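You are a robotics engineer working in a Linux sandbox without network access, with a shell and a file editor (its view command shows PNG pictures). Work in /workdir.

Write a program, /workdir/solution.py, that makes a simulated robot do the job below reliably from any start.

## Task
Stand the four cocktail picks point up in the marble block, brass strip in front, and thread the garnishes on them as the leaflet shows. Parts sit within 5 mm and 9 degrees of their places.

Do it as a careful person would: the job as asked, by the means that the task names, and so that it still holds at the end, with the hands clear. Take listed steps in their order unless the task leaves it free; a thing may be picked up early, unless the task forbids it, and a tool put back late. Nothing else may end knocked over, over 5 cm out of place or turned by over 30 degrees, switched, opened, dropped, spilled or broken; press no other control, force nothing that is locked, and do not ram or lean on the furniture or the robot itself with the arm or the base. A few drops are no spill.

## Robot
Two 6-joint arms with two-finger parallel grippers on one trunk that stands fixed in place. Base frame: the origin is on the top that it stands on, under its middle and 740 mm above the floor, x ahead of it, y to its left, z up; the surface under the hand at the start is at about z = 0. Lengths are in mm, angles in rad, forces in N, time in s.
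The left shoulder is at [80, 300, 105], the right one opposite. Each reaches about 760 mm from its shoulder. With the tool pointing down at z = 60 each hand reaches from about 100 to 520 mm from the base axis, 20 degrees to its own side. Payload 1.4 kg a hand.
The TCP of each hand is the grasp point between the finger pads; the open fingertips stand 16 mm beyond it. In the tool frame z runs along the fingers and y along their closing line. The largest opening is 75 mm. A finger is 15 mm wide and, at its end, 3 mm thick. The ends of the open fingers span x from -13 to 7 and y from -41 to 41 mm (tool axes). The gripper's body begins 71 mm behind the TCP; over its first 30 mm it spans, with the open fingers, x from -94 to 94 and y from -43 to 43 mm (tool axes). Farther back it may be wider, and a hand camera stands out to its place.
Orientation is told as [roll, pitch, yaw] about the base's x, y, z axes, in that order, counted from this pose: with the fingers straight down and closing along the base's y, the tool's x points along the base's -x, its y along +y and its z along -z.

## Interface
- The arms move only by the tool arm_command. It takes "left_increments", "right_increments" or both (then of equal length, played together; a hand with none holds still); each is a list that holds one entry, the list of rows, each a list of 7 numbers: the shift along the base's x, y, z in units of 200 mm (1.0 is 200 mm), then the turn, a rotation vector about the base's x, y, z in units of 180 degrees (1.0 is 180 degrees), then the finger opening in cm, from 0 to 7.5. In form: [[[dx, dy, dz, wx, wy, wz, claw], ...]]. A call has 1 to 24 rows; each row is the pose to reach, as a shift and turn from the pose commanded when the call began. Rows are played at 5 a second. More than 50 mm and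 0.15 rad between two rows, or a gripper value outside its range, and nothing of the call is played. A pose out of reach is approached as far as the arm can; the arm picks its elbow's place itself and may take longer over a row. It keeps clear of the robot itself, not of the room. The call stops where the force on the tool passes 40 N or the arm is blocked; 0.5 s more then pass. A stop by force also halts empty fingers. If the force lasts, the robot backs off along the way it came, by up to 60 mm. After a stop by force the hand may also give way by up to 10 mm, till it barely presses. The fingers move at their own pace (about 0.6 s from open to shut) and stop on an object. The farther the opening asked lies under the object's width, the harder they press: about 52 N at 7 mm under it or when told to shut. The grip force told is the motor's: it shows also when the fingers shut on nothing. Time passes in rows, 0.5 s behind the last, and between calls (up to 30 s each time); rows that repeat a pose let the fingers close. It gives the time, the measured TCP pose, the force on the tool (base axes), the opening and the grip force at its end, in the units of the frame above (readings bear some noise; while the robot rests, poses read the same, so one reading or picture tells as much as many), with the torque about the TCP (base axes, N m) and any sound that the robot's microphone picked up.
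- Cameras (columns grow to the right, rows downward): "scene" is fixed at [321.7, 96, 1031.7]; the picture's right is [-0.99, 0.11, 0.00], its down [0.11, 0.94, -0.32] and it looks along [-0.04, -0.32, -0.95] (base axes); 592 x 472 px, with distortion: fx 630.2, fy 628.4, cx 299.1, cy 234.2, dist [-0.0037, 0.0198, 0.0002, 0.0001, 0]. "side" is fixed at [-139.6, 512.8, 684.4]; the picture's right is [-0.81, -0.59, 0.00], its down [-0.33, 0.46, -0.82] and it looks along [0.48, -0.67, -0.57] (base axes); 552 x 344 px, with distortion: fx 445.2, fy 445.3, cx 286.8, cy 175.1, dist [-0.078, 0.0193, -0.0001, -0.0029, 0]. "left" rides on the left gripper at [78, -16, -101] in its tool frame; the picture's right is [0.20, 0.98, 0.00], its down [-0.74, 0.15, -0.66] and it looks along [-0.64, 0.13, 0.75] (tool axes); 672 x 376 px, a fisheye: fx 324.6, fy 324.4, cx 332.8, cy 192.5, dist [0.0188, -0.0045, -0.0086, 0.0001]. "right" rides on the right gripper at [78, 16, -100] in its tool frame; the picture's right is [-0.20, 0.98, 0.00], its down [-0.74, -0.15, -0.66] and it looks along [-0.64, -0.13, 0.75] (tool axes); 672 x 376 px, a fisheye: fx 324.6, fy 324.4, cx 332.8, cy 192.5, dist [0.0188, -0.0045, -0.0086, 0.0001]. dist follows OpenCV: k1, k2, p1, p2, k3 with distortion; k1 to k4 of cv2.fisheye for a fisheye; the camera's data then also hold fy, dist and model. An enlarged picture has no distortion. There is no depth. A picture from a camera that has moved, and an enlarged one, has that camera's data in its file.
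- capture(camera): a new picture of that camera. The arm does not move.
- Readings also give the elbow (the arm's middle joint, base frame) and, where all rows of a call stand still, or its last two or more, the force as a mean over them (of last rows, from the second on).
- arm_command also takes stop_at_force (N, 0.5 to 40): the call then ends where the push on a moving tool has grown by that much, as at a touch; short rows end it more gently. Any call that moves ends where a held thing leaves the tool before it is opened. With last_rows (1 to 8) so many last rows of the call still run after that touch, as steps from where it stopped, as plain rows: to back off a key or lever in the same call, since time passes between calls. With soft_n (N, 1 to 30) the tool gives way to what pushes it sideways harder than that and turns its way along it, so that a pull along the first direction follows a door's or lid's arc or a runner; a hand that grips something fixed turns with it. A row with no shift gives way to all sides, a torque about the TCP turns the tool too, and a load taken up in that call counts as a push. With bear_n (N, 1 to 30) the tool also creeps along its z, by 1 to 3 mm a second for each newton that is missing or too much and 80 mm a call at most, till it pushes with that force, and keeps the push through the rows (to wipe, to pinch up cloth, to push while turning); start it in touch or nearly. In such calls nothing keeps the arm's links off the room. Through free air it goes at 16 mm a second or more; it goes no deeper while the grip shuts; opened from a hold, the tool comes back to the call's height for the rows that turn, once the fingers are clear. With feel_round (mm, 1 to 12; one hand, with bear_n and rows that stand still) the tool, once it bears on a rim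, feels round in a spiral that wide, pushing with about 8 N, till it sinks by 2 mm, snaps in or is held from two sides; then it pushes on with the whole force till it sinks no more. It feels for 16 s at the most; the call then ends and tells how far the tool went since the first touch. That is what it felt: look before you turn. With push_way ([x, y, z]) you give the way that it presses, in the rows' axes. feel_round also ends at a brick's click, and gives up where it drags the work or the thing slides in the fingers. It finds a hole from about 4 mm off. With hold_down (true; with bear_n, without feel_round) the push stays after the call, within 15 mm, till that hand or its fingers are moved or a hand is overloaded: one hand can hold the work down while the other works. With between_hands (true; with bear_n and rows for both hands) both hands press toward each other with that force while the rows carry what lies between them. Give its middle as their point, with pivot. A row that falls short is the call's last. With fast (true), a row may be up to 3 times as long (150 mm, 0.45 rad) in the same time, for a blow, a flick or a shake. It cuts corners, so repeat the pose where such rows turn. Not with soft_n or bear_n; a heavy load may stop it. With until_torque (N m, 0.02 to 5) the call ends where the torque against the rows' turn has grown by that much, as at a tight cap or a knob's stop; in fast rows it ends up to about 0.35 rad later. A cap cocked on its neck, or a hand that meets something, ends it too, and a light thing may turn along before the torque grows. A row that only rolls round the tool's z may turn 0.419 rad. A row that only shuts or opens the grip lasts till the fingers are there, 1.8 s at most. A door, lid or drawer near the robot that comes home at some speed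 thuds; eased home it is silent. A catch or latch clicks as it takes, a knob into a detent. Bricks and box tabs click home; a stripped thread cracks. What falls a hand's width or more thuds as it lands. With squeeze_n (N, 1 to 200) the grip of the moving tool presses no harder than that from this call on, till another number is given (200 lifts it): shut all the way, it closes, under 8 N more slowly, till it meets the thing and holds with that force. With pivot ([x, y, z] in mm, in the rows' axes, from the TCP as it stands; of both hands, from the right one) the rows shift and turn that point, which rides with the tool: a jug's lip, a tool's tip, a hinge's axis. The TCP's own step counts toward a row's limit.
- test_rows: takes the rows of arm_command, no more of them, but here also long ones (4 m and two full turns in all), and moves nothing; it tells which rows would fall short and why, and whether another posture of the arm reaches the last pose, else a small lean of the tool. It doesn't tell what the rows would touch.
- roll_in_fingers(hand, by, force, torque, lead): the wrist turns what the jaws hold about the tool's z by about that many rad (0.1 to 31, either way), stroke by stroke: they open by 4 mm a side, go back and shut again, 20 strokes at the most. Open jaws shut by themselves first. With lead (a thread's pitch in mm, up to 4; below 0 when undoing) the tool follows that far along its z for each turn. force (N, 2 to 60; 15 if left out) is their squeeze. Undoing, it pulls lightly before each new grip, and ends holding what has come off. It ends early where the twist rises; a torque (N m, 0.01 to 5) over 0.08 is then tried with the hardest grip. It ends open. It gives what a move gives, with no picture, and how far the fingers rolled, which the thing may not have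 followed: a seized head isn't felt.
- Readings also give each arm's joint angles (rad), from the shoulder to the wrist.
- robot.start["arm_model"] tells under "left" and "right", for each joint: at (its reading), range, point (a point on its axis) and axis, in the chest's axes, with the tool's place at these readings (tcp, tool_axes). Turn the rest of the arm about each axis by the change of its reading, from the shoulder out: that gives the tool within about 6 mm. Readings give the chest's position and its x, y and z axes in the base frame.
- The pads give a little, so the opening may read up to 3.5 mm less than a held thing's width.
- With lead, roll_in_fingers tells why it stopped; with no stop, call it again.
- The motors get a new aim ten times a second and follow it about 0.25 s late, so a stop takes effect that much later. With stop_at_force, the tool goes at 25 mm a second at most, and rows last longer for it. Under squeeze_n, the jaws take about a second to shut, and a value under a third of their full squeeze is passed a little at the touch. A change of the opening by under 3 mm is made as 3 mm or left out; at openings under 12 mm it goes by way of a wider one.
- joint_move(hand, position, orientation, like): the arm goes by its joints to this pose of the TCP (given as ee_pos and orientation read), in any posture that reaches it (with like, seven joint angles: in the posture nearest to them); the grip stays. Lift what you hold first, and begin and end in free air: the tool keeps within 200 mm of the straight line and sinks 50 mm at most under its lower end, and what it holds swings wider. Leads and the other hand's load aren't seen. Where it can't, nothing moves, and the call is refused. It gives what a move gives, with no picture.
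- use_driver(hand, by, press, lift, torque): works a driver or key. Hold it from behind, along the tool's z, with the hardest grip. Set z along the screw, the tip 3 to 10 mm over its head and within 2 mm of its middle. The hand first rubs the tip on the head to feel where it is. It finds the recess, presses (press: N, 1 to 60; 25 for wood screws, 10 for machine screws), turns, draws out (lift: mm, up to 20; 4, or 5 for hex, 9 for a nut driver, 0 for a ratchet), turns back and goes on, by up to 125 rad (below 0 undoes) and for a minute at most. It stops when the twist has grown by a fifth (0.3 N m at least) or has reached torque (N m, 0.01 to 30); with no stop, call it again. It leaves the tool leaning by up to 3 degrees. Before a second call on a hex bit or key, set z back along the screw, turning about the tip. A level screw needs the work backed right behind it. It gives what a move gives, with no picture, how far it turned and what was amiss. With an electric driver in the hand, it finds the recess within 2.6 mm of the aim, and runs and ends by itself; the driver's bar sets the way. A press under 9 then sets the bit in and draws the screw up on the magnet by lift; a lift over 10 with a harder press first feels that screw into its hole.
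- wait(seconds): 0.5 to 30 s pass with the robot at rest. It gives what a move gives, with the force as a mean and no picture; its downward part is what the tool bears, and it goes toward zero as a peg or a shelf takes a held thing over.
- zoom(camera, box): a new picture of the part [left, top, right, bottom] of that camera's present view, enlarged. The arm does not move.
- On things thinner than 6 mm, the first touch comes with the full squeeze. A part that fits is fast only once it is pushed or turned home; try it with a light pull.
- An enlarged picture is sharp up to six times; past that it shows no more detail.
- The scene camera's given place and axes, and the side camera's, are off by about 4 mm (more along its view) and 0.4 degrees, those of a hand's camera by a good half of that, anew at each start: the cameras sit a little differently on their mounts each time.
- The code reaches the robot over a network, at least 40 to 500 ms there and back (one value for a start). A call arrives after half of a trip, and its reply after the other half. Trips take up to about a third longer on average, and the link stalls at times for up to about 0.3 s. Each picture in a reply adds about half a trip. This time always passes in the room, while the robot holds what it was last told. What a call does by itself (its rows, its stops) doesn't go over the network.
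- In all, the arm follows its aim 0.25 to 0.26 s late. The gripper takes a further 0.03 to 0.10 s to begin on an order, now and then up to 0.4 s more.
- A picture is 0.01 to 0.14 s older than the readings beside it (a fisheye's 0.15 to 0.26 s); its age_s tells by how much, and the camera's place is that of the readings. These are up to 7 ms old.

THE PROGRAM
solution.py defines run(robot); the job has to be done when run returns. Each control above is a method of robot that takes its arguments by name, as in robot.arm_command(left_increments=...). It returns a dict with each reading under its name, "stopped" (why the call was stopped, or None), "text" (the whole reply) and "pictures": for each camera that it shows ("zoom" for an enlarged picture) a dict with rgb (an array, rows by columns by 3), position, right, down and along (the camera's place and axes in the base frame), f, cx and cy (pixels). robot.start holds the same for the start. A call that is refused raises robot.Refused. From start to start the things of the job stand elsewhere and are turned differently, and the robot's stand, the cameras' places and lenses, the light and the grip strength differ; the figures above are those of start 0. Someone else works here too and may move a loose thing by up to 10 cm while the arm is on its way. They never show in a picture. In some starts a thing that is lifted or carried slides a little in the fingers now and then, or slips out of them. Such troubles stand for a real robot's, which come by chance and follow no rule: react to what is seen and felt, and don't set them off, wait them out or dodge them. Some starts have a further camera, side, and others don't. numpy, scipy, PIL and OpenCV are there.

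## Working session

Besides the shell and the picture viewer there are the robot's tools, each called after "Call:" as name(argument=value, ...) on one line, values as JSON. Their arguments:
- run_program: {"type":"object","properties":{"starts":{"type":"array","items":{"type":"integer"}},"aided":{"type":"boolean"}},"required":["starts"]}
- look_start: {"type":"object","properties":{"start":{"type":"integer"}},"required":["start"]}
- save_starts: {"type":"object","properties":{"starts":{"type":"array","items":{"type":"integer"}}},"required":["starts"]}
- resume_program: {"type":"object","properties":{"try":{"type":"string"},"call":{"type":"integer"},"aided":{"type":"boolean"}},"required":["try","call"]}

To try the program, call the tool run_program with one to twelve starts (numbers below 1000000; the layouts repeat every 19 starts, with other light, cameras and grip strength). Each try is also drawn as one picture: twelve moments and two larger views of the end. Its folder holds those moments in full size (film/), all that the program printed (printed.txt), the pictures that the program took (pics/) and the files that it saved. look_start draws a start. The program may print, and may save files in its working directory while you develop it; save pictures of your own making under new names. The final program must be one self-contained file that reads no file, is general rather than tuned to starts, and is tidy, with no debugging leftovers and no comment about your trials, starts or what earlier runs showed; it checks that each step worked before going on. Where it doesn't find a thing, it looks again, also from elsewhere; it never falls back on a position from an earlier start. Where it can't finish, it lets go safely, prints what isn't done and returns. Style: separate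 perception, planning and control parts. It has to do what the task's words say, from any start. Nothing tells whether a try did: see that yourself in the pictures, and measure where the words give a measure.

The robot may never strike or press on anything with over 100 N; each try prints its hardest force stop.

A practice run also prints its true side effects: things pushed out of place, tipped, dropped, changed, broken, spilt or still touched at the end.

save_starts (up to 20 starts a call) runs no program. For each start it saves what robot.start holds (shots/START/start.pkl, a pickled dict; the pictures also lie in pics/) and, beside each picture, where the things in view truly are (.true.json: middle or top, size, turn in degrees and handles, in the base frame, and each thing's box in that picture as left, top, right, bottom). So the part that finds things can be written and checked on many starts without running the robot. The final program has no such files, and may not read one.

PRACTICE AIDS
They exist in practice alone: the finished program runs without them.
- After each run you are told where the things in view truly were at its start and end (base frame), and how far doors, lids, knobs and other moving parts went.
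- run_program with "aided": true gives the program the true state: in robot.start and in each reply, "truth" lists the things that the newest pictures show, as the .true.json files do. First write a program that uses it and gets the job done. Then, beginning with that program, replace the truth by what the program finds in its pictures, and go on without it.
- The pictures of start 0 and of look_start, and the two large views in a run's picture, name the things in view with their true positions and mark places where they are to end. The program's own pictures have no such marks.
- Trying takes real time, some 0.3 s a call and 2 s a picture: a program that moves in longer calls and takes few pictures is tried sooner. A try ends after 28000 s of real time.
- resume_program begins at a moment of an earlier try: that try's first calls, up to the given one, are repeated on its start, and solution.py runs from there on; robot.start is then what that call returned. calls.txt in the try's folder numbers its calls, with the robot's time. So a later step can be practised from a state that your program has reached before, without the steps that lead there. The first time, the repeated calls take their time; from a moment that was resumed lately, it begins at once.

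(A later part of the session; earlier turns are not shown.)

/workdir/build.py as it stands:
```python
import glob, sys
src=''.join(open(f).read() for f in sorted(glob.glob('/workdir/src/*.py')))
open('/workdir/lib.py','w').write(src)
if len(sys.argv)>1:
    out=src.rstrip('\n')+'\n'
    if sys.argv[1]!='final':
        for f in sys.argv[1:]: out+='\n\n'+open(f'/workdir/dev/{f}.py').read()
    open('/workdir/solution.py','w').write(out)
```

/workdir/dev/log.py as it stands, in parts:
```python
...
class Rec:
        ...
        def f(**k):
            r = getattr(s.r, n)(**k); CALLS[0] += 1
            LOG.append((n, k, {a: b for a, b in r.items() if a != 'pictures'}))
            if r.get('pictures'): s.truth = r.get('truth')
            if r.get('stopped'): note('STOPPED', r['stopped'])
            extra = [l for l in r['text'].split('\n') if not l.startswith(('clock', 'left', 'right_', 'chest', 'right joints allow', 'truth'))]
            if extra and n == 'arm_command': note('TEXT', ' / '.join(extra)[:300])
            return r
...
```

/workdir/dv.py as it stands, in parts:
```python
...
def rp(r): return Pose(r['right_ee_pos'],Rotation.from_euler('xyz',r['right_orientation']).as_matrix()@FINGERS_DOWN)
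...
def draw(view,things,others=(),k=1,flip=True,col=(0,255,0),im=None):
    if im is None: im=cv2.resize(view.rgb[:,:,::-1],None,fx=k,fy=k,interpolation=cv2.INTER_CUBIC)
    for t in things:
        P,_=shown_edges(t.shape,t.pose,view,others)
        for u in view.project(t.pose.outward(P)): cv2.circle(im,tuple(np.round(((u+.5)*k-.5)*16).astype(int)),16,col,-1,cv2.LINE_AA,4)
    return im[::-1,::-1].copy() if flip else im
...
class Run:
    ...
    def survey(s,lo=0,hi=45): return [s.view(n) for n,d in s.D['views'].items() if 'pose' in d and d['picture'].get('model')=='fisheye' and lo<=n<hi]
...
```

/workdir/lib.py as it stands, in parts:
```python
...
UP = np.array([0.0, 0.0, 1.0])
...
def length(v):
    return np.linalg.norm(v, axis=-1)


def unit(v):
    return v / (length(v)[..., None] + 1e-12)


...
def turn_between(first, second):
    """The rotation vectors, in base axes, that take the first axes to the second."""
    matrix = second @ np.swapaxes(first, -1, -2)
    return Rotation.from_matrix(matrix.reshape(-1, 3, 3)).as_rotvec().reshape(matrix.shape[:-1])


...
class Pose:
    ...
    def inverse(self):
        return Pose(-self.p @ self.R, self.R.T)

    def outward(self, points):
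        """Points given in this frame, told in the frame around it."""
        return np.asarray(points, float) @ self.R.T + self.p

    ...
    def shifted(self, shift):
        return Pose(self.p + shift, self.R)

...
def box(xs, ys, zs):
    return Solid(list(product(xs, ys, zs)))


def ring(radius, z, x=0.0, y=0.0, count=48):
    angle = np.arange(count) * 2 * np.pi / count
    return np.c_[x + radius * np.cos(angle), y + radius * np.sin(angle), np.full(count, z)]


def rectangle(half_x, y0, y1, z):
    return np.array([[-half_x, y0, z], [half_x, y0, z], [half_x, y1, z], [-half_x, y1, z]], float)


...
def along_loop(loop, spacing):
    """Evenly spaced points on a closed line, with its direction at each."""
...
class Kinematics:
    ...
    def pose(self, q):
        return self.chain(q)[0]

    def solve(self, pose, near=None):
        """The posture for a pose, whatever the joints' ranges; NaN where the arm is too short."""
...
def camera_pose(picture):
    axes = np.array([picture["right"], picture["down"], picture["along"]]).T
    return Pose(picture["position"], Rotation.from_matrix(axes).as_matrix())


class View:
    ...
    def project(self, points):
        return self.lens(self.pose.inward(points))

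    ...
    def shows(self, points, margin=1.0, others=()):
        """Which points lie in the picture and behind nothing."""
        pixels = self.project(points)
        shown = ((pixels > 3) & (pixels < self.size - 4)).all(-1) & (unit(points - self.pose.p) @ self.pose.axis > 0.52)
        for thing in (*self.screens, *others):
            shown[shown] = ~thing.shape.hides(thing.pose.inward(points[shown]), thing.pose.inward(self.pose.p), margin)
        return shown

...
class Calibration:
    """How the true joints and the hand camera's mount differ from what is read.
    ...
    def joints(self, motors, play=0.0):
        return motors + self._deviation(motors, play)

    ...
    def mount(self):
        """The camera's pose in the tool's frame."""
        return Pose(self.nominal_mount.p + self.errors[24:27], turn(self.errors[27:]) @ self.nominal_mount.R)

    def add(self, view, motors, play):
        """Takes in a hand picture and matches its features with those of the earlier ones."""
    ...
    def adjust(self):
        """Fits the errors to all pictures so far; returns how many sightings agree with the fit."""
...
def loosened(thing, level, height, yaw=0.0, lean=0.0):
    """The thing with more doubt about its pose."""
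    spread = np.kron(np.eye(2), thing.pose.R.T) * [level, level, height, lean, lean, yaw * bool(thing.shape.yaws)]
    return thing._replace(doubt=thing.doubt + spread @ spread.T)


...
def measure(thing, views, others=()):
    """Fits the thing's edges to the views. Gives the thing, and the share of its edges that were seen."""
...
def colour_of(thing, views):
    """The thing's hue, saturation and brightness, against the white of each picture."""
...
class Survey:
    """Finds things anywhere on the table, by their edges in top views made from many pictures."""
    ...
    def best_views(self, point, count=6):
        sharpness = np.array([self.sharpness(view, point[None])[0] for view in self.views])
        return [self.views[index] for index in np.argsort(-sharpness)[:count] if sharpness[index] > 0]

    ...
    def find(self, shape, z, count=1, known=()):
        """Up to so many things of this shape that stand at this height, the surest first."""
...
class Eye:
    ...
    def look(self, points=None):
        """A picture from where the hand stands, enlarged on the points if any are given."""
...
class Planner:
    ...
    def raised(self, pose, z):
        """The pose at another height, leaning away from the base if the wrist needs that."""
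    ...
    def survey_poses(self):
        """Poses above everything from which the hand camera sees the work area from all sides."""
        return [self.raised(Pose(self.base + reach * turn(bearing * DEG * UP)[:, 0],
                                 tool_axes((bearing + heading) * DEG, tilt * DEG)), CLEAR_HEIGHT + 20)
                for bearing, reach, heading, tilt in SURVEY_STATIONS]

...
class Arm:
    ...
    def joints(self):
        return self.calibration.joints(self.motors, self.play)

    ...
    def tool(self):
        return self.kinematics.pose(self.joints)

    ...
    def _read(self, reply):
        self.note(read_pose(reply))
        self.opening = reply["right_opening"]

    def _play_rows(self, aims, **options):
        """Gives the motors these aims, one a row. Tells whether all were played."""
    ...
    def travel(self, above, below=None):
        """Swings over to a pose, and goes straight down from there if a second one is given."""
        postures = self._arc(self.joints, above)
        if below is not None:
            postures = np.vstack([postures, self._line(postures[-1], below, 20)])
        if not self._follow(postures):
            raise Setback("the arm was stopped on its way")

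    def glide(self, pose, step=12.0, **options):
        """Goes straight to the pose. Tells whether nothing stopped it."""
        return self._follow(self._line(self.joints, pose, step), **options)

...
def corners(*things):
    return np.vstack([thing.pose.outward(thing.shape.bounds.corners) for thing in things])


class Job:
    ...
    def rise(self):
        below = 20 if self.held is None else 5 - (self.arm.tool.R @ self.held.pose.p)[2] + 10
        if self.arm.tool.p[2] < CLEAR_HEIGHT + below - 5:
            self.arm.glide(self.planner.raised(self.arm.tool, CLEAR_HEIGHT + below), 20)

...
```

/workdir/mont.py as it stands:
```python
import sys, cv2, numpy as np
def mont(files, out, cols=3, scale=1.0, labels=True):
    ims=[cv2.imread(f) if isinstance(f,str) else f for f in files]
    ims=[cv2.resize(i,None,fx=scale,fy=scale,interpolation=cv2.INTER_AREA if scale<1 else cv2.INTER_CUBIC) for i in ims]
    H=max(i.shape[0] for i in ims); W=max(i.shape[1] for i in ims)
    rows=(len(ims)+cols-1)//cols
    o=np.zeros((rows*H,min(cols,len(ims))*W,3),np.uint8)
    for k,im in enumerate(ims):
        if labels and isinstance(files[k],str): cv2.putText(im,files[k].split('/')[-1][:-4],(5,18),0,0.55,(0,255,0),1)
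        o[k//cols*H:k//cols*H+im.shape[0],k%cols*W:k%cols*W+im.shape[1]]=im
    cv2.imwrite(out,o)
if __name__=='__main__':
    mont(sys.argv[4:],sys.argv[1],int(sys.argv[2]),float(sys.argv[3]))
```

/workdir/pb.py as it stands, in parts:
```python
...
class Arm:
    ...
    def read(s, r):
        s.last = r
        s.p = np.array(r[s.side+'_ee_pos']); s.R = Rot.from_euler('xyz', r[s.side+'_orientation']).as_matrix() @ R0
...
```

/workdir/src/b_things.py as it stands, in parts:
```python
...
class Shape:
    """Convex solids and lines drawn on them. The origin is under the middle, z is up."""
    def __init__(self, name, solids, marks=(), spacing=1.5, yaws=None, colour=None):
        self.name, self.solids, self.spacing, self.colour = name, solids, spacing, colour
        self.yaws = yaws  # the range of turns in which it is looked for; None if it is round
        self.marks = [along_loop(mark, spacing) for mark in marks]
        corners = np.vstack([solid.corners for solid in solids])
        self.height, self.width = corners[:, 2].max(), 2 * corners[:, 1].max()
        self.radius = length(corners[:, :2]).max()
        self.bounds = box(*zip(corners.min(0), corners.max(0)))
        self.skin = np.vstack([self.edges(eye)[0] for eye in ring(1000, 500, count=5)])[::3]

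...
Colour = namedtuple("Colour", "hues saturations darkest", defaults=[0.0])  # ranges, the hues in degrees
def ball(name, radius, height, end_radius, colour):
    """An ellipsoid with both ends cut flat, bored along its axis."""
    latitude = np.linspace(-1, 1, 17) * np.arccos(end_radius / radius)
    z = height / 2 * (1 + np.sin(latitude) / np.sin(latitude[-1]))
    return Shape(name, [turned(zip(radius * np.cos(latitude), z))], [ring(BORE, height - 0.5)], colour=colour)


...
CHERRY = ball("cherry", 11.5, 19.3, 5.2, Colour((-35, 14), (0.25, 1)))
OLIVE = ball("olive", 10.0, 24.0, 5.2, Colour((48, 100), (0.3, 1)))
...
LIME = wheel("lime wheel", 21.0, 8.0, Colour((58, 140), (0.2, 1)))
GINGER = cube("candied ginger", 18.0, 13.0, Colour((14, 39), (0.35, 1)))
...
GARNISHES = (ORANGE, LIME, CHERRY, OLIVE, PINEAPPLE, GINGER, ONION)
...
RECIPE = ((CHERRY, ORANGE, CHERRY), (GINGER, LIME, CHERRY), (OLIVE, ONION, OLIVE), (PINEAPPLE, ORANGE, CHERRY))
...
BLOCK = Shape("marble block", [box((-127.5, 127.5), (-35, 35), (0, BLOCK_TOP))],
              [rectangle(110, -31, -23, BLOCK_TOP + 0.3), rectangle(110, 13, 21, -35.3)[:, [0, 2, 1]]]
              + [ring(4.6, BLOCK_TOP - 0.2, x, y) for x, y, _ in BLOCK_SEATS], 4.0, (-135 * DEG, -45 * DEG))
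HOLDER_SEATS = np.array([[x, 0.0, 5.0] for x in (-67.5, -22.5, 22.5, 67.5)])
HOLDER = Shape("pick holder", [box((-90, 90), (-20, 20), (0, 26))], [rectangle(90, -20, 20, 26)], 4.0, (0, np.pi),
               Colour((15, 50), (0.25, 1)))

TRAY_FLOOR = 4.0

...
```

View /workdir/v/a.png

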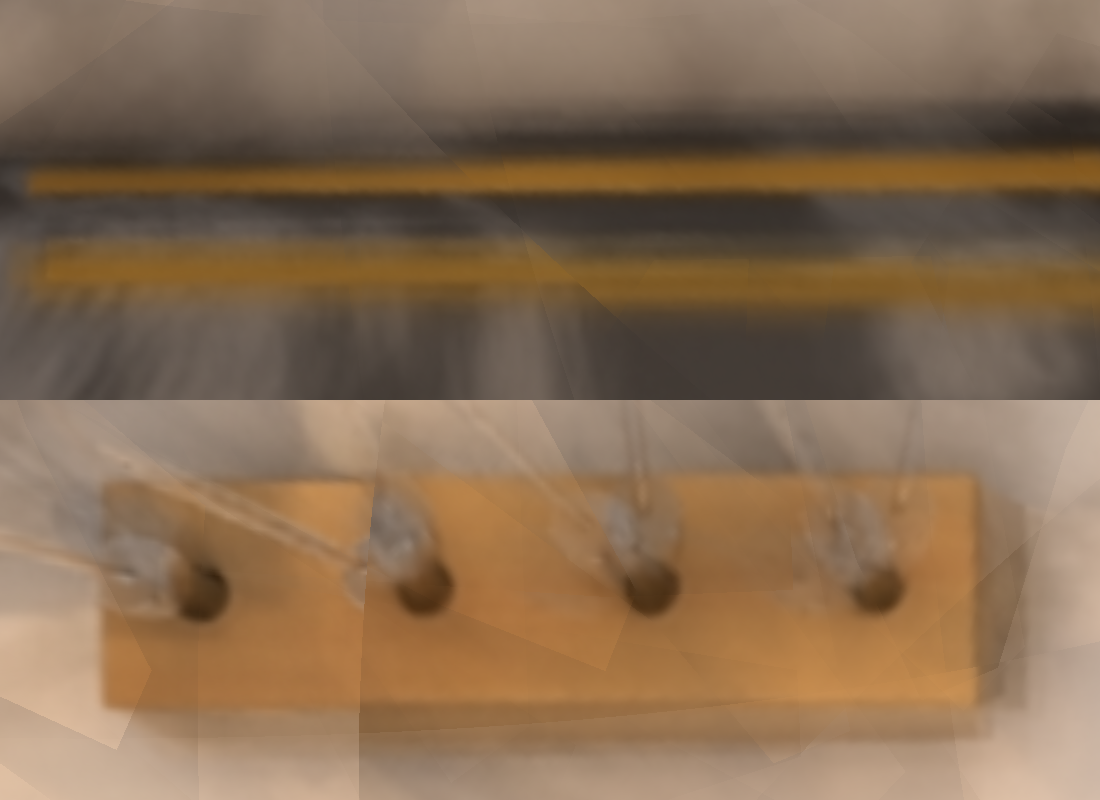

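View /workdir/v/b.png

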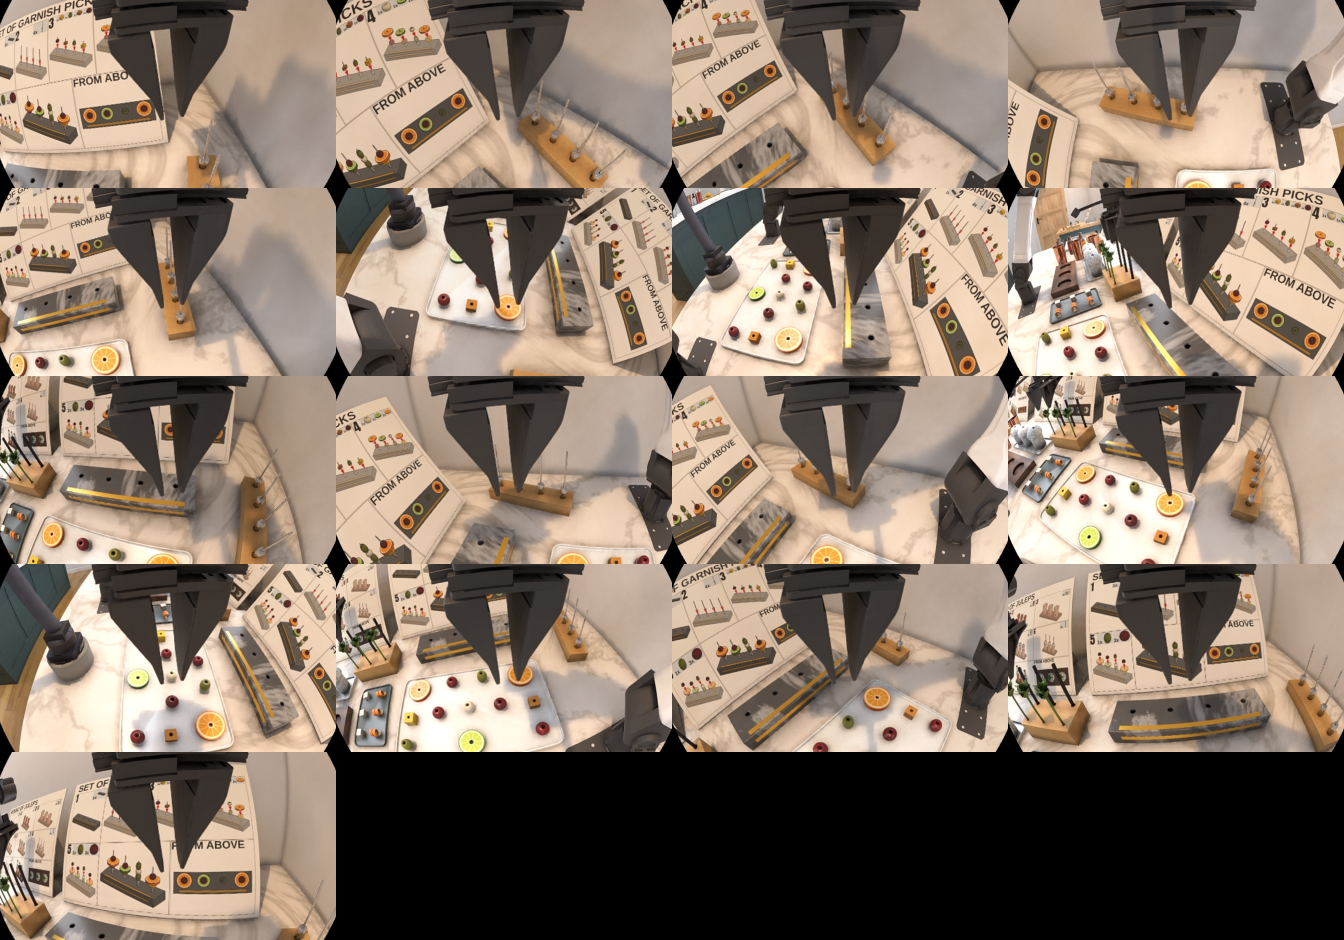

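```bash
cd /workdir && python3 - <<'E'
s=open('src/b_things.py').read()
a=s.index('HOLDER = Shape'); b=s.index('TRAY_FLOOR')
s=s[:a]+'''HOLDER = Shape("pick holder", [box((-87.5, 87.5), (-23, 23), (0, 26))],
               [rectangle(87.5, -23, 23, 26)] + [ring(5.7, 26, x, y) for x, y, _ in HOLDER_SEATS], 4.0, (0, np.pi),
               Colour((15, 50), (0.2, 1)))

'''+s[b:]
s=s.replace("self.marks = [along_loop(mark, spacing) for mark in marks]","self.marks = [along_loop(mark, min(spacing, 1.2) if len(mark) > 4 else spacing) for mark in marks]")
open('src/b_things.py','w').write(s)
E
python3 build.py log; cat > t12.py <<'E'
from dv import *
for name in sys.argv[1:]:
    r=Run(name); V=r.survey(); sv=Survey(V); T=r.start['truth']; A=[]; print(name)
    for sh,z,n in [(BLOCK,0,1),(HOLDER,0,1)]+[(g,4,sum(r.count(g) for r in RECIPE)) for g in GARNISHES]:
        t=time.time(); f=sv.find(sh,z,n,A); A+=f
        print(' ',sh.name[:8],len(f)==n,round(time.time()-t,1),'s',[round(float(s),2) for _,s in sv.found[:n+1]],end=' ')
        for th in f[:2]:
            tt=min(T,key=lambda t:length(np.array(t['centre'][:2])-th.pose.p[:2]))
            print((th.pose.p-[*tt['centre'][:2],z]).round(1),colour_of(th,sv.best_views(th.pose.p)),end=' ')
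        print()
E
python3 t12.py 008_start0 008_start13
```

```text
008_start0
  marble b True 2.2 s [0.62, 0.14] [-7.   0.6  2.9] [53.11  0.16  0.48] 
  pick hol True 1.9 s [0.5, 0.32] [11.7 -8.5  5. ] [35.54  0.42  0.6 ] 
  orange w True 0.9 s [0.6, 0.52, 0.44] [-5.5  3.3  3.1] [34.24  0.71  1.21] [-7.7  1.5  2.2] [42.84  0.74  1.  ] 
  lime whe True 0.5 s [0.48, 0.4] [-8.3  2.9  2.6] [76.21  0.5   1.03] 
  cherry True 1.0 s [0.71, 0.66, 0.63, 0.5] [-8.7  1.4  5.5] [357.2    0.49   0.36] [47.3 33.6  5.7] [357.9    0.53   0.38] 
  olive True 0.7 s [0.64, 0.41, 0.14] [-8.8  1.7  5.8] [66.06  0.46  0.42] [-5.7  4.8  3.3] [64.24  0.51  0.42] 
  pineappl True 0.8 s [0.54, 0.14] [-7.4  3.   5. ] [47.12  0.7   1.03] 
  candied  True 0.7 s [0.65, 0.21] [-8.7  1.2  6.2] [32.17  0.64  0.86] 
  pearl on True 0.5 s [0.42, 0.28] [-8.6  0.1  1.7] [58.53  0.06  0.71] 
008_start13
  marble b True 2.0 s [0.64, 0.16] [ 4.  -0.9  1.5] [58.46  0.1   0.55] 
  pick hol True 2.0 s [0.55, 0.42] [-19.9   2.8   1.7] [38.15  0.42  0.67] 
  orange w False 1.0 s [0.57, 0.43, 0.36] [2.8 0.8 1.1] [45.21  0.48  1.04] 
  lime whe True 0.5 s [0.56, 0.42] [3.2 1.9 2.7] [79.29  0.41  1.17] 
  cherry True 0.9 s [0.68, 0.67, 0.67, 0.66] [ 7.7 59.4  3.7] [356.35   0.46   0.44] [3.  0.4 4. ] [356.86   0.49   0.48] 
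  olive True 0.8 s [0.68, 0.62, 0.3] [ 2.5 -0.7  5.4] [66.62  0.43  0.48] [ 2.1 -1.   4.3] [67.48  0.41  0.49] 
  pineappl False 0.9 s [0.4, 0.22] 
  candied  True 0.7 s [0.68, 0.21] [ 2.1 -0.4  5. ] [31.52  0.55  0.72] 
  pearl on True 0.5 s [0.49, 0.3] [ 1.6 -2.9  0.4] [59.64  0.03  0.77] 
```

```bash
cd /workdir && cat > t13.py <<'E'
from dv import *
for name in sys.argv[1:]:
    r=Run(name); V=r.survey(); C=Calibration(r.K,r.C.nominal_mount)
    for v in V: C.add(v,v.motors,v.play)
    imp=C._improve; keep={}
    def f(*a): m=imp(*a); keep.update(j=a[2],shot=a[3],m=m); return m
    C._improve=f
    print(name,C.adjust()); print((C.errors[:24].reshape(4,6)*1e3).round(1),C.errors[24:27],C.errors[27:]*1e3)
    L=r.log; calls=[l for l in L if l[0]!='measure']
    for i,v in enumerate(V):
        q=r.K.solve(rp(calls[v.n-1][2]),v.motors)
        print(i,(keep['shot']==i).sum(),(np.median(keep['m'][keep['shot']==i])*1e3).round(2),(keep['j'][i]*1e3).round(1),((v.motors-q)*1e3).round(1),v.play.round(0))
    z=C.landmarks[:,2]; print(np.histogram(z,np.arange(-6,40,2))[0])
    sv=Survey(V); A=[]
    for sh,z,n in [(g,4,sum(r.count(g) for r in RECIPE)) for g in GARNISHES]: A+=sv.find(sh,z,n,A)
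    ims=[]
    for v in sv.best_views(A[-1].pose.p):
        im=draw(v,A,k=3,flip=False); u=(v.project(A[-1].pose.p)*3).astype(int); im=cv2.getRectSubPix(im,(480,480),tuple(u.astype(float))); ims.append(im[::-1,::-1])
    mont(ims,'v/a.png',3,1)
E
python3 t13.py 008_start13
```

```text
008_start13 4234
[[  0.    1.6 -18.3   3.6   4.3 -17. ]
 [ -0.2  -1.2  -1.5  -0.   -6.8  -0.3]
 [  0.    8.5   2.6  13.2   9.9   0. ]
 [ -3.   -0.4   0.   -0.2  -1.3  -0.7]] [-3.87  1.24  0.45] [ 2.74 -4.22 -0.93]
0 299 0.56 [-0.5 -0.2 -0.3  0.   0.   0.2] [ 0.6 -0.3  1.2 -0.3  0.   0.3] [-1. -1.  1. -1.  1. -1.]
1 282 0.4 [-0.8  0.   0.2  0.1 -0.4 -0. ] [ 1.1 -0.1 -1.3  0.4  1.7 -0.2] [ 1.  1. -1.  1.  1.  1.]
2 354 0.47 [-0.8 -0.1  0.2  0.4 -0.2 -0.1] [-0.3 -2.3  1.3 -0.8  0.6 -0.5] [-1. -1.  1. -0. -1. -1.]
3 112 0.8 [ 2.1  0.3  0.4 -0.6  0.1 -0.2] [ 2.9 -0.  -1.3  1.3  2.1  1.6] [ 0. -1.  1.  1. -0.  1.]
4 371 0.55 [-0.8  0.4 -0.  -0.5  0.1  0.4] [ 1.2 -2.6  1.3 -0.9  1.2  0.7] [ 1. -1.  1. -1.  1. -1.]
5 397 0.51 [-1.9 -0.2  0.  -0.   0.   0.2] [-3.2  1.4 -1.4  0.6 -2.8 -4. ] [-0. -0.  0.  1. -0. -1.]
6 302 0.49 [ 0.2 -0.4 -0.3  0.1  0.1 -0.3] [-0.9  2.6 -3.   2.9 -0.5 -1.9] [-1.  1. -1.  1. -1. -1.]
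7 310 0.39 [ 0.8 -0.1 -0.   0.2  0.5 -0.1] [ 0.1  1.9 -1.9  0.3 -0.5 -0.2] [ 1.  1.  0. -1. -1.  1.]
8 239 0.47 [-0.4  0.2 -0.3 -0.9  0.1 -0.1] [ 0.9 -1.6  1.3 -0.5  0.7  0.5] [ 1.  0. -1.  1.  1.  1.]
9 310 0.38 [ 0.  -0.1  0.3  0.5  0.   0.5] [ 1.3  1.  -1.9  1.7  2.2  0.5] [ 1. -1.  0. -0.  1.  1.]
10 334 0.46 [ 0.5 -0.3 -0.4 -0.  -0.1 -0.1] [ 1.2 -0.7 -0.1  0.8  2.1 -0. ] [-1. -1.  1. -0. -0. -1.]
11 78 0.65 [-0.4 -0.1  0.1  0.2  0.6 -0. ] [-0.4 -0.7  0.   0.  -0.1 -0.6] [ 1.  1. -1.  1. -1. -1.]
12 320 0.62 [-1.  -0.  -0.1  0.6 -0.9  0.4] [-2.   1.2 -0.3  0.7 -1.6 -3.5] [ 0.  1. -1. -1. -1. -1.]
13 159 0.52 [ 2.3  0.2 -0.1 -0.2  0.2 -0.5] [ 2.8 -2.1  0.7  0.1  1.9  2.4] [ 0. -1. -1. -1. -0.  1.]
14 244 0.47 [ 1.2  0.   0.2  0.2 -0.6  0.1] [ 1.6  0.3 -2.   1.1  1.7 -0.6] [-0.  1. -1.  1.  1.  1.]
15 221 0.65 [-0.5  0.1  0.   0.1  0.6 -0.5] [ 0.1 -0.   0.2 -0.8  0.2 -1. ] [-1.  1. -1. -1.  1. -1.]
16 304 0.57 [ 0.   0.1  0.2 -0.2 -0.   0.1] [ 0.6  1.2 -0.6 -0.8  0.7 -0.4] [-1. -1.  1. -1. -1. -1.]
[ 0  0  1  2 10  1  6  1  2  0  2  1  1  1  4  0  2  0  4  3 13 53]
```

View /workdir/v/a.png

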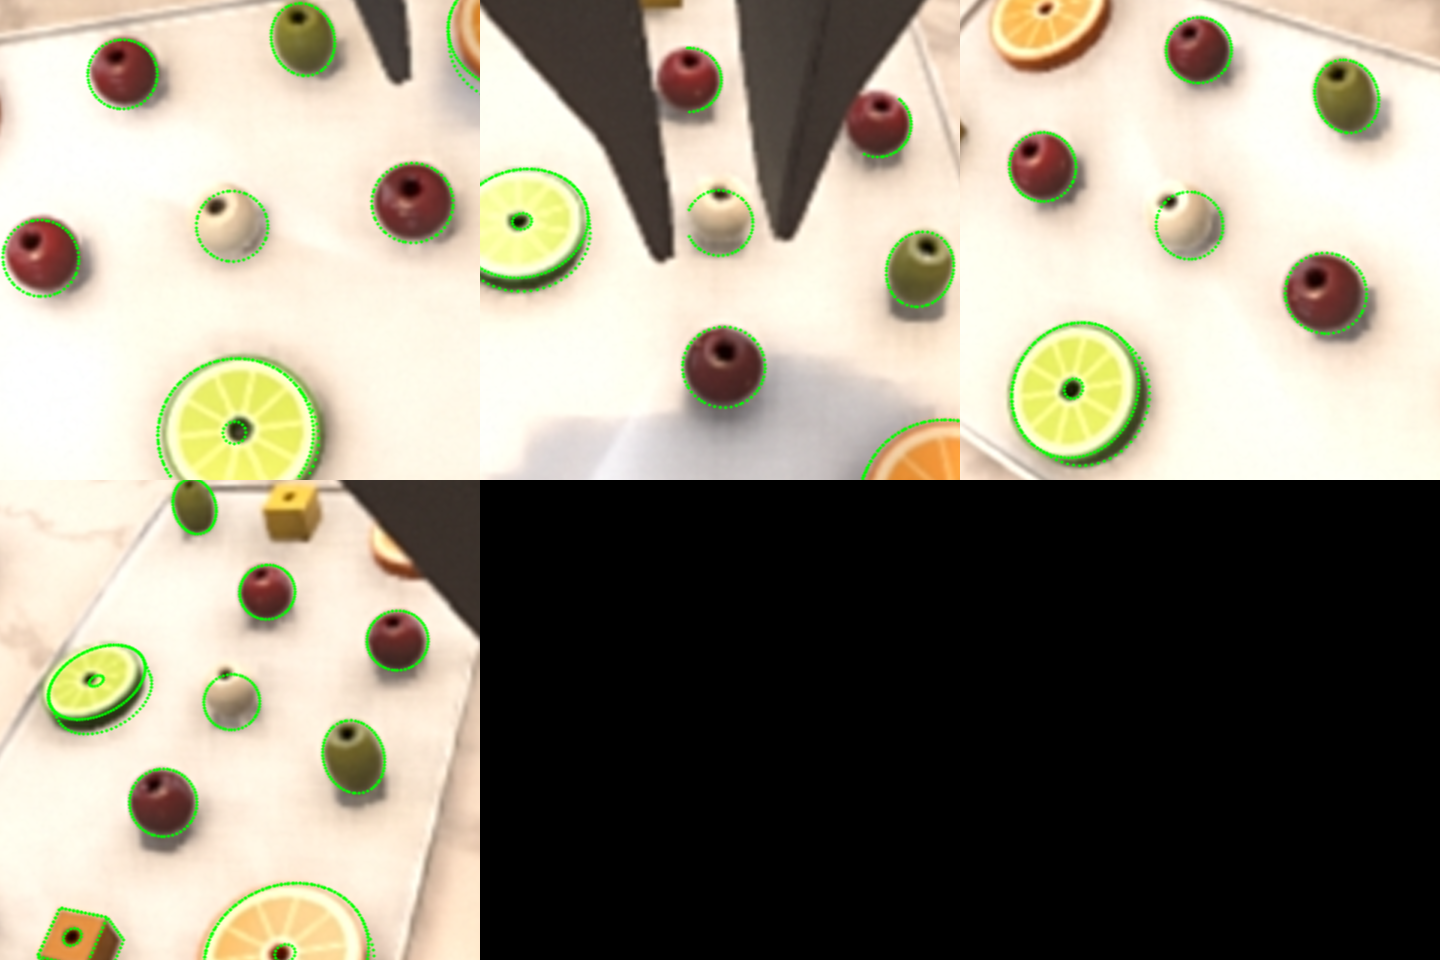

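```bash
cd /workdir && cat > dev/rest.py <<'E'
def run(robot):
    j=Job(robot); a=j.arm; out=open('notes.txt','w')
    np.set_printoptions(precision=1,suppress=True,linewidth=200)
    a.glide(j.planner.raised(a.tool,a.tool.p[2]+25)); j.rise()
    P=j.planner.survey_poses()
    def track(tag,fs):
        print(tag,'lead',(a.aim-a.motors)*1e3,file=out)
        for n,f in fs:
            q=a.motors; f(); print('   ',n,(a.motors-q)*1e3,file=out)
    w=('wait',lambda:a._read(robot.wait(seconds=0.5))); h=('hold',lambda:a._play_rows([a.aim])); c=('pic',lambda:j.eye.look())
    for i in (8,12,15):
        a.travel(P[i]); track(f'travel{i}',[c,c,w,w,h,h,w])
    for d in ([0,0,-15],[3,0,0],[0,3,0]):
        a.glide(a.tool.shifted(d)); track(f'glide{d}',[c,c,w,h,h,w])
    out.close()
E
python3 build.py rest
```

```text
(no output)
```

Call:
run_program(starts=[13], aided=true)

```text
start 13: the program ran to its end; ended at 52 s after 47 calls; force stops 0; side effects: none; picture: runs/009_start13/film.png
truly, at the start (base frame, mm): marble pick block middle [384.0, -96.0, 17.0], turned -92.0 degrees; steel cocktail pick middle [272.0, -316.0, 64.0], turned -102.0 degrees; red cherry middle [201.0, -127.0, 14.0], turned -95.0 degrees; orange wheel middle [253.0, -179.0, 8.0], turned -95.0 degrees; red cherry middle [210.0, -17.0, 14.0], turned -95.0 degrees; steel cocktail pick middle [316.0, -325.0, 64.0], turned -102.0 degrees; candied ginger middle [188.0, -183.0, 11.0], turned -95.0 degrees; lime wheel middle [148.0, -67.0, 8.0], turned -95.0 degrees; red cherry middle [138.0, -178.0, 14.0], turned -95.0 degrees; steel cocktail pick middle [360.0, -335.0, 64.0], turned -102.0 degrees; green olive middle [158.0, 45.0, 16.0], turned -95.0 degrees; pearl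 onion middle [211.0, -72.0, 13.0], turned -95.0 degrees; green olive middle [265.0, -107.0, 16.0], turned -95.0 degrees; steel cocktail pick middle [404.0, -344.0, 64.0], turned -102.0 degrees; pineapple cube middle [207.0, 40.0, 13.0], turned -95.0 degrees; orange wheel middle [271.0, 26.0, 8.0], turned -95.0 degrees
truly, at the end (base frame, mm): marble pick block middle [384.0, -96.0, 17.0], turned -92.0 degrees; steel cocktail pick middle [272.0, -316.0, 64.0], turned -102.0 degrees; red cherry middle [201.0, -127.0, 14.0], turned -95.0 degrees; orange wheel middle [253.0, -179.0, 8.0], turned -95.0 degrees; red cherry middle [210.0, -17.0, 14.0], turned -95.0 degrees; steel cocktail pick middle [316.0, -325.0, 64.0], turned -102.0 degrees; candied ginger middle [188.0, -183.0, 11.0], turned -95.0 degrees; lime wheel middle [148.0, -67.0, 8.0], turned -95.0 degrees; red cherry middle [138.0, -178.0, 14.0], turned -95.0 degrees; steel cocktail pick middle [360.0, -335.0, 64.0], turned -102.0 degrees; green olive middle [158.0, 45.0, 16.0], turned -95.0 degrees; pearl onion middle [211.0, -72.0, 13.0], turned -95.0 degrees; green olive middle [265.0, -107.0, 16.0], turned -95.0 degrees; steel cocktail pick middle [404.0, -344.0, 64.0], turned -102.0 degrees; pineapple cube middle [207.0, 40.0, 13.0], turned -95.0 degrees; orange wheel middle [271.0, 26.0, 8.0], turned -95.0 degrees
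```

```bash
cd /workdir && cat runs/009_start13/notes.txt; head -14 runs/009_start13/calls.txt | cut -c1-100
```

```text
travel8 lead [  5.9 -12.7  11.2   0.3   6.8   1.1]
    pic [ 0.6 -1.6  2.7 -1.2 -0.5 -0.2]
    pic [ 0.   0.  -0.   0.   0.  -0.1]
    wait [-0.6  1.2 -2.2  1.1  0.5  0.4]
    wait [ 0.1 -0.4  0.9 -0.5  0.   0.1]
    hold [ 0.3  0.1 -0.1  0.  -0.  -1.7]
    hold [-0.2  1.4 -1.3  1.9 -0.3  0.8]
    wait [ 0.1 -0.4  0.4 -0.1  0.   0.1]
travel12 lead [  7.1 -10.5   8.9  -4.    5.9 -10.1]
    pic [-1.1  0.2  0.5  0.2 -0.9 -2.6]
    pic [ 0.  0.  0.  0.  0. -0.]
    wait [ 1.8 -0.7 -0.2 -0.1  0.9  1.2]
    wait [-0.3 -0.4  0.7 -0.3 -0.  -0.3]
    hold [0. 0. 0. 0. 0. 0.]
    hold [ 1.3  1.2 -0.6  1.   1.2  1.3]
    wait [0. 0. 0. 0. 0. 0.]
travel15 lead [ -5.    6.5 -11.1  -5.8   7.1   5.2]
    pic [ 0.  -0.1  1.  -1.3  0.7 -1.9]
    pic [-0.  -0.1  0.1 -0.1 -0.   0.1]
    wait [-0.2  0.5 -1.9  1.8 -0.7  1.6]
    wait [-0.2  0.3 -0.3  0.  -0.1 -0.2]
    hold [-0.2  0.3 -0.8  0.4 -0.1 -0.2]
    hold [ 0.   0.6 -0.6  0.1  0.   0. ]
    wait [-0.2  0.3 -0.8  0.4 -0.1 -0.2]
glide[0, 0, -15] lead [ -4.3 -12.9   7.2  -6.2   7.3   5.1]
    pic [ 0.4 -0.4 -0.1  0.1  1.6  0.1]
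    pic [-0. -0.  0.  0.  0.  0.]
    wait [-0.9 -0.2  1.2 -0.7 -1.7 -0.5]
    hold [ 0.1  0.2 -0.2  0.5  0.6  2. ]
    hold [-0.2 -0.3  0.8 -0.5 -0.1 -0.2]
    wait [0. 0. 0. 0. 0. 0.]
glide[3, 0, 0] lead [ -3.9  15.6 -16.3  -1.1   4.6  -5.8]
    pic [ 0.8  2.  -2.9  1.5  0.8 -0.2]
    pic [-0. -0.  0. -0. -0.  0.]
    wait [-1.  -1.6  2.1 -1.1 -0.8 -0.1]
    hold [-0.2  0.3 -0.3 -0.  -0.1 -0.2]
    hold [-0.2  0.3 -0.3  0.  -0.1 -0.2]
    wait [-0.   0.  -0.4  0.4 -0.  -0. ]
glide[0, 3, 0] lead [  5.4  11.  -13.2   1.9   4.9   4.2]
    pic [ 0.3  1.4 -1.4 -0.6  0.7 -0.1]
    pic [-0.  -0.   0.  -0.1  0.   0. ]
    wait [-0.2 -0.8  0.3  1.1 -0.7  0.1]
    hold [-0.1  0.5 -1.   0.9  0.5  1.8]
    hold [0. 0. 0. 0. 0. 0.]
    wait [ 0.3 -0.2 -0.1 -0.5  0.7  0.2]
1 1.5 s arm_command
2 2.6 s arm_command
3 4.9 s arm_command
4 5.1 s capture
5 5.5 s capture
6 6.9 s wait
7 8.1 s wait
8 9.1 s arm_command
9 10.0 s arm_command
10 11.2 s wait
11 15.4 s arm_command
12 15.7 s capture
13 16.0 s capture
14 17.4 s wait
```

```bash
cd /workdir && cat > t14.py <<'E'
from dv import *
for name in sys.argv[1:]:
    r=Run(name); V=r.survey(); calls=[l for l in r.log if l[0]!='measure']; M=r.C.nominal_mount; E=[];F=[]
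    for v in V:
        rep=calls[v.n-1][2]; cam=camera_pose(r.D['views'][v.n]['picture'])
        m=rp(rep).inverse()@cam; E.append(np.r_[m.p-M.p,turn_between(M.R,m.R)*1e3])
        m=r.K.pose(np.array(rep['right_joint angles'])[r.K.JOINTS]).inverse()@cam; F.append(np.r_[m.p-M.p,turn_between(M.R,m.R)*1e3])
    print(M.p); print(np.mean(E,0),np.std(E,0)); print(np.mean(F,0),np.std(F,0))
    print({k:v for k,v in r.D['views'][V[0].n]['picture'].items() if k!='rgb'})
print(r.start['arm_model']['right'])
E
python3 t14.py 008_start13 008_start0
```

```text
[  77.77   16.41 -101.6 ]
[ 0.19 -0.14  0.03 -0.37 -1.13 -0.83] [0.24 0.22 0.14 1.05 0.97 0.52]
[ 0.27 -0.23 -0.18 -0.81 -1.17 -1.03] [0.21 0.2  0.21 1.19 1.19 0.56]
{'position': array([ 289.1, -283.7,  242.8]), 'right': array([0.2 , 0.98, 0.05]), 'down': array([ 0.55, -0.15,  0.82]), 'along': array([ 0.81, -0.13, -0.57]), 'f': 324.6, 'cx': 332.8, 'cy': 192.5, 'fy': 324.4, 'dist': array([ 0.02, -0.  , -0.01,  0.  ]), 'model': 'fisheye', 'age_s': 0.223}
[  78.22   16.17 -101.46]
[-0.13  0.01  0.01  0.31  0.57 -1.12] [0.22 0.18 0.12 0.77 0.51 0.51]
[-0.13  0.03  0.15 -0.27  0.71 -1.  ] [0.23 0.21 0.16 0.8  0.6  0.58]
{'position': array([ 288.5, -283.8,  242.4]), 'right': array([0.2 , 0.98, 0.05]), 'down': array([ 0.55, -0.15,  0.82]), 'along': array([ 0.81, -0.13, -0.56]), 'f': 324.6, 'cx': 332.8, 'cy': 192.5, 'fy': 324.4, 'dist': array([ 0.02, -0.  , -0.01,  0.  ]), 'model': 'fisheye', 'age_s': 0.231}
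{'at': [0.0089, 0.45902, 0.0, 1.28666, 1.42541, 1.56207, -0.00803], 'range': [[-2.58309, 3.01942], [-1.53589, 2.05949], [0.0, 0.0], [0.03491, 3.05433], [-1.53589, 1.53589], [0.03491, 3.10669], [-2.05949, 2.05949]], 'point': [[60.0, -300.0, -40.9], [80.0, -299.8, 0.0], [80.0, -299.8, 0.0], [197.0, -298.8, 236.7], [448.7, -296.5, 253.2], [486.0, -296.2, 178.0], [445.4, -296.2, 143.9]], 'axis': [[0.0, 0.0, 1.0], [-0.0089, 1.0, 0.0], [0.0, 0.0, 0.0], [-0.0089, 1.0, 0.0], [-0.0089, 1.0, 0.0], [-0.9995, -0.0089, 0.0296], [-0.0296, 0.0085, -0.9995]], 'slides': [False, False, False, False, False, False, False], 'tcp': [397.6, -295.9, 14.3], 'tool_axes': [[-0.9994, -0.0169, 0.0295], [-0.0166, 0.9998, 0.009], [-0.0296, 0.0085, -0.9995]]}
```

```bash
cd /workdir && cat > t13.py <<'E'
from dv import *
for name in sys.argv[1:]:
  r=Run(name); V=r.survey(); C=Calibration(r.K,r.C.nominal_mount); calls=[l for l in r.log if l[0]!='measure']
  for v in V: C.add(v,v.motors,v.play)
  imp=C._improve; keep={}
  def f(*a): m=imp(*a); keep.update(j=a[2],shot=a[3],m=m); return m
  C._improve=f
  for w in (0,0.5,1):
    play=np.zeros(6); qp=r.K.home
    for v,s in zip(V,C.shots):
        q=r.K.solve(rp(calls[v.n-1][2]),v.motors); play=np.clip(play+(q-qp)/C.PLAY,-1,1); qp=q
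        s['motors']=w*q+(1-w)*v.motors; s['play']=play
    C.errors*=0; C.JITTER=np.full(6,0.002)
    n=C.adjust(); M=np.array([s['motors'] for s in C.shots]); P=np.array([s['play'] for s in C.shots])
    a=r.K.pose(C.joints(M,P))@C.mount; b=r.K.pose(C.joints(M,P)+keep['j'])@C.mount
    print(name,w,n,'jit',keep['j'].std(0)*1e3,'pos',(a.p-b.p).std(0),'rot',turn_between(a.R,b.R).std(0)*1e3,'mount',C.mount.p,'play',C.errors[18:24]*1e3,'off',C.errors[:6]*1e3)
E
python3 t13.py 008_start13 008_start0
```

```text
008_start13 0 4241 jit [0.43 0.66 0.59 0.89 0.66 0.54] pos [0.19 0.12 0.19] rot [0.69 0.76 0.46] mount [  74.08   17.67 -100.94] play [-2.73 -0.09  0.04 -0.15 -1.17 -0.33] off [  0.     3.59 -10.08  -5.97   5.1  -17.26]
008_start13 0.5 4242 jit [0.5  0.56 0.47 0.88 0.7  0.63] pos [0.16 0.13 0.17] rot [0.65 0.84 0.58] mount [  74.15   17.59 -100.48] play [-2.68 -0.07  0.04 -0.14 -1.2  -0.27] off [  0.     2.97 -11.46  -4.73   5.51 -17.58]
008_start13 1 4237 jit [0.64 0.59 0.42 0.89 0.79 0.81] pos [0.14 0.16 0.16] rot [0.71 1.03 0.76] mount [  74.22   17.5  -100.02] play [-2.62 -0.04  0.04 -0.14 -1.23 -0.21] off [  0.     2.35 -12.89  -3.43   5.92 -17.91]
008_start0 0 3896 jit [0.68 0.49 0.61 1.12 0.67 0.45] pos [0.24 0.12 0.14] rot [0.72 1.12 0.65] mount [  79.68   15.54 -103.87] play [-2.62 -0.08  0.05 -0.15 -1.1  -0.21] off [ -0.    -0.58  -9.18  38.99  14.65 104.94]
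008_start0 0.5 3907 jit [0.63 0.39 0.51 1.01 0.72 0.37] pos [0.21 0.1  0.15] rot [0.7  1.02 0.69] mount [  79.61   15.61 -103.58] play [-2.48 -0.08  0.06 -0.14 -1.11 -0.14] off [ -0.    -0.49  -9.64  39.37  14.63 104.43]
008_start0 1 3909 jit [0.65 0.47 0.53 0.93 0.84 0.47] pos [0.21 0.11 0.17] rot [0.74 1.02 0.83] mount [  79.55   15.68 -103.31] play [-2.35 -0.07  0.07 -0.14 -1.11 -0.07] off [ -0.    -0.38 -10.24  39.91  14.64 103.9 ]
```

```bash
cd /workdir && sed -i 's/\[ring(BORE, height - 0.5)\]/[ring(BORE, height)]/' src/b_things.py && python3 build.py && cat > t15.py <<'E'
from dv import *
for name in sys.argv[1:]:
    r=Run(name); V=r.survey(); sv=Survey(V); A=[]
    for sh,z,n in [(g,4,sum(r.count(g) for r in RECIPE)) for g in (CHERRY,OLIVE,GINGER,LIME)]: A+=sv.find(sh,z,n,A)
    for t in A:
        E=[];D=[];N=[]
        for v in sv.best_views(t.pose.p,8):
            f,su=measure(loosened(t,2,2),[v],[a for a in A if a is not t])
            if su>0.5 and v.shows(corners(t)).all(): E.append(v.pose.p); D.append(unit(f.pose.outward(UP*t.shape.height/2)-v.pose.p)); N.append(v)
        if len(E)<2: continue
        E=np.array(E);D=np.array(D); M=np.eye(3)-D[:,:,None]*D[:,None]; X=np.linalg.solve(M.sum(0),(M@E[:,:,None]).sum(0))[:,0]
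        print(t.shape.name[:6],t.pose.p.round(1),(X-UP*t.shape.height/2).round(1),' '.join(f'{V.index(v)}:{((d-unit(X-e))@v.pose.R*1e3)[:2].round(1)}' for v,d,e in zip(N,D,E)))
E
python3 t15.py 008_start13 008_start0
```

```text
cherry [272.7 -47.7   7.8] [272.2 -48.3   8.8] 8:[ 0.3 -0.2] 7:[-1.4 -0.2] 13:[-1.   0.9] 11:[ 0.8 -0.4] 4:[ 0.3 -0.5]
cherry [ 203.4 -127.1    8.6] [ 203.3 -127.3    9.4] 14:[1.5 1. ] 12:[0.3 0.1] 13:[-0.8  0.2] 11:[ 1.9 -0.4] 6:[ 0.2 -0.7]
cherry [ 140.1 -178.8    9.2] [ 140.3 -179.    10.1] 12:[-0.2  0.4] 13:[ 0.3 -0.3] 5:[1.7 0.4] 14:[0.9 0.7] 6:[-0.2 -0.4]
cherry [213.1 -16.7   8.1] [213.1 -17.6   9.2] 13:[-0.4  1.3] 11:[ 1.7 -0.2] 7:[-0.2 -0. ] 6:[-0.  -0.9]
olive [ 267.6 -107.     7.3] [ 267.2 -107.9    8.9] 14:[1.7 1.4] 12:[-0.2  1.4] 4:[ 0.7 -1. ] 13:[-1.9  0.3] 11:[ 1.3 -0.7] 6:[-0.2 -1.7]
olive [160.5  46.    8.4] [160.1  45.2   9.3] 11:[0.5 0.7] 7:[-0.3 -0.5] 6:[ 0.2 -0.2]
candie [ 190.1 -183.4    9. ] [ 190.  -183.5    9.4] 12:[-0.1  0.4] 11:[1.7 0.1] 5:[1.2 0. ] 13:[-0.6  0.4] 14:[1.1 0.6] 6:[ 0.1 -1. ]
lime w [151.2 -65.1   6.7] [150.8 -66.2   9.5] 11:[0.7 0.8] 6:[ 0.2 -0.7]
cherry [ 277.3 -179.6    9.4] [ 276.7 -179.6   11.2] 8:[ 1.2 -1. ] 4:[-0.1 -0.7] 12:[-1.9 -0.1] 6:[ 0.7 -0.5] 14:[0.7 0.2]
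cherry [336.4 -92.4   9.4] [336.3 -92.7  10.3] 15:[0.7 1.3] 8:[ 0.1 -1.4] 7:[1.4 0.3] 14:[-0.2  0.9] 4:[-0.5 -0.6] 12:[-2.3 -0.5] 13:[ 1.  -1.3]
cherry [274.  -68.7   9.7] [273.5 -69.2  10.9] 8:[-0.2 -0.5] 7:[0.7 0.8] 13:[ 0.8 -0.4] 4:[-0.5  0.3] 11:[-0.1  0.9] 6:[ 0.2 -1. ]
cherry [ 221.2 -238.1    9.1] [ 220.5 -237.8   11.9] 4:[-0.1 -0. ] 5:[-0.1  0.7] 3:[-1.5  1. ] 10:[-0.5  0.4] 11:[ 0.4 -0. ] 9:[ 1.7 -0.9]
olive [ 338.2 -152.4    9.7] [ 337.9 -152.7   10.6] 8:[ 0.4 -1. ] 15:[0.9 1.8] 6:[ 0.4 -0.7] 14:[0.1 0.5] 4:[-0.3 -0.8]
candie [ 270.3 -236.8   10.2] [ 270.2 -236.6   11.5] 2:[0.7 0.2] 3:[-0.7  0.1] 8:[ 0.8 -0.8] 12:[-1.9 -0.2] 4:[-0.5 -0.5] 5:[-0.1  0.4] 10:[-0.3 -0.4]
lime w [ 217.7 -125.1    6.6] [ 217.5 -125.6   11.4] 14:[-4.3 -0.2] 13:[ 2.3 -1.6] 12:[-5.8 -2.2] 11:[2.4 0.6] 6:[0.2 0.1]
```

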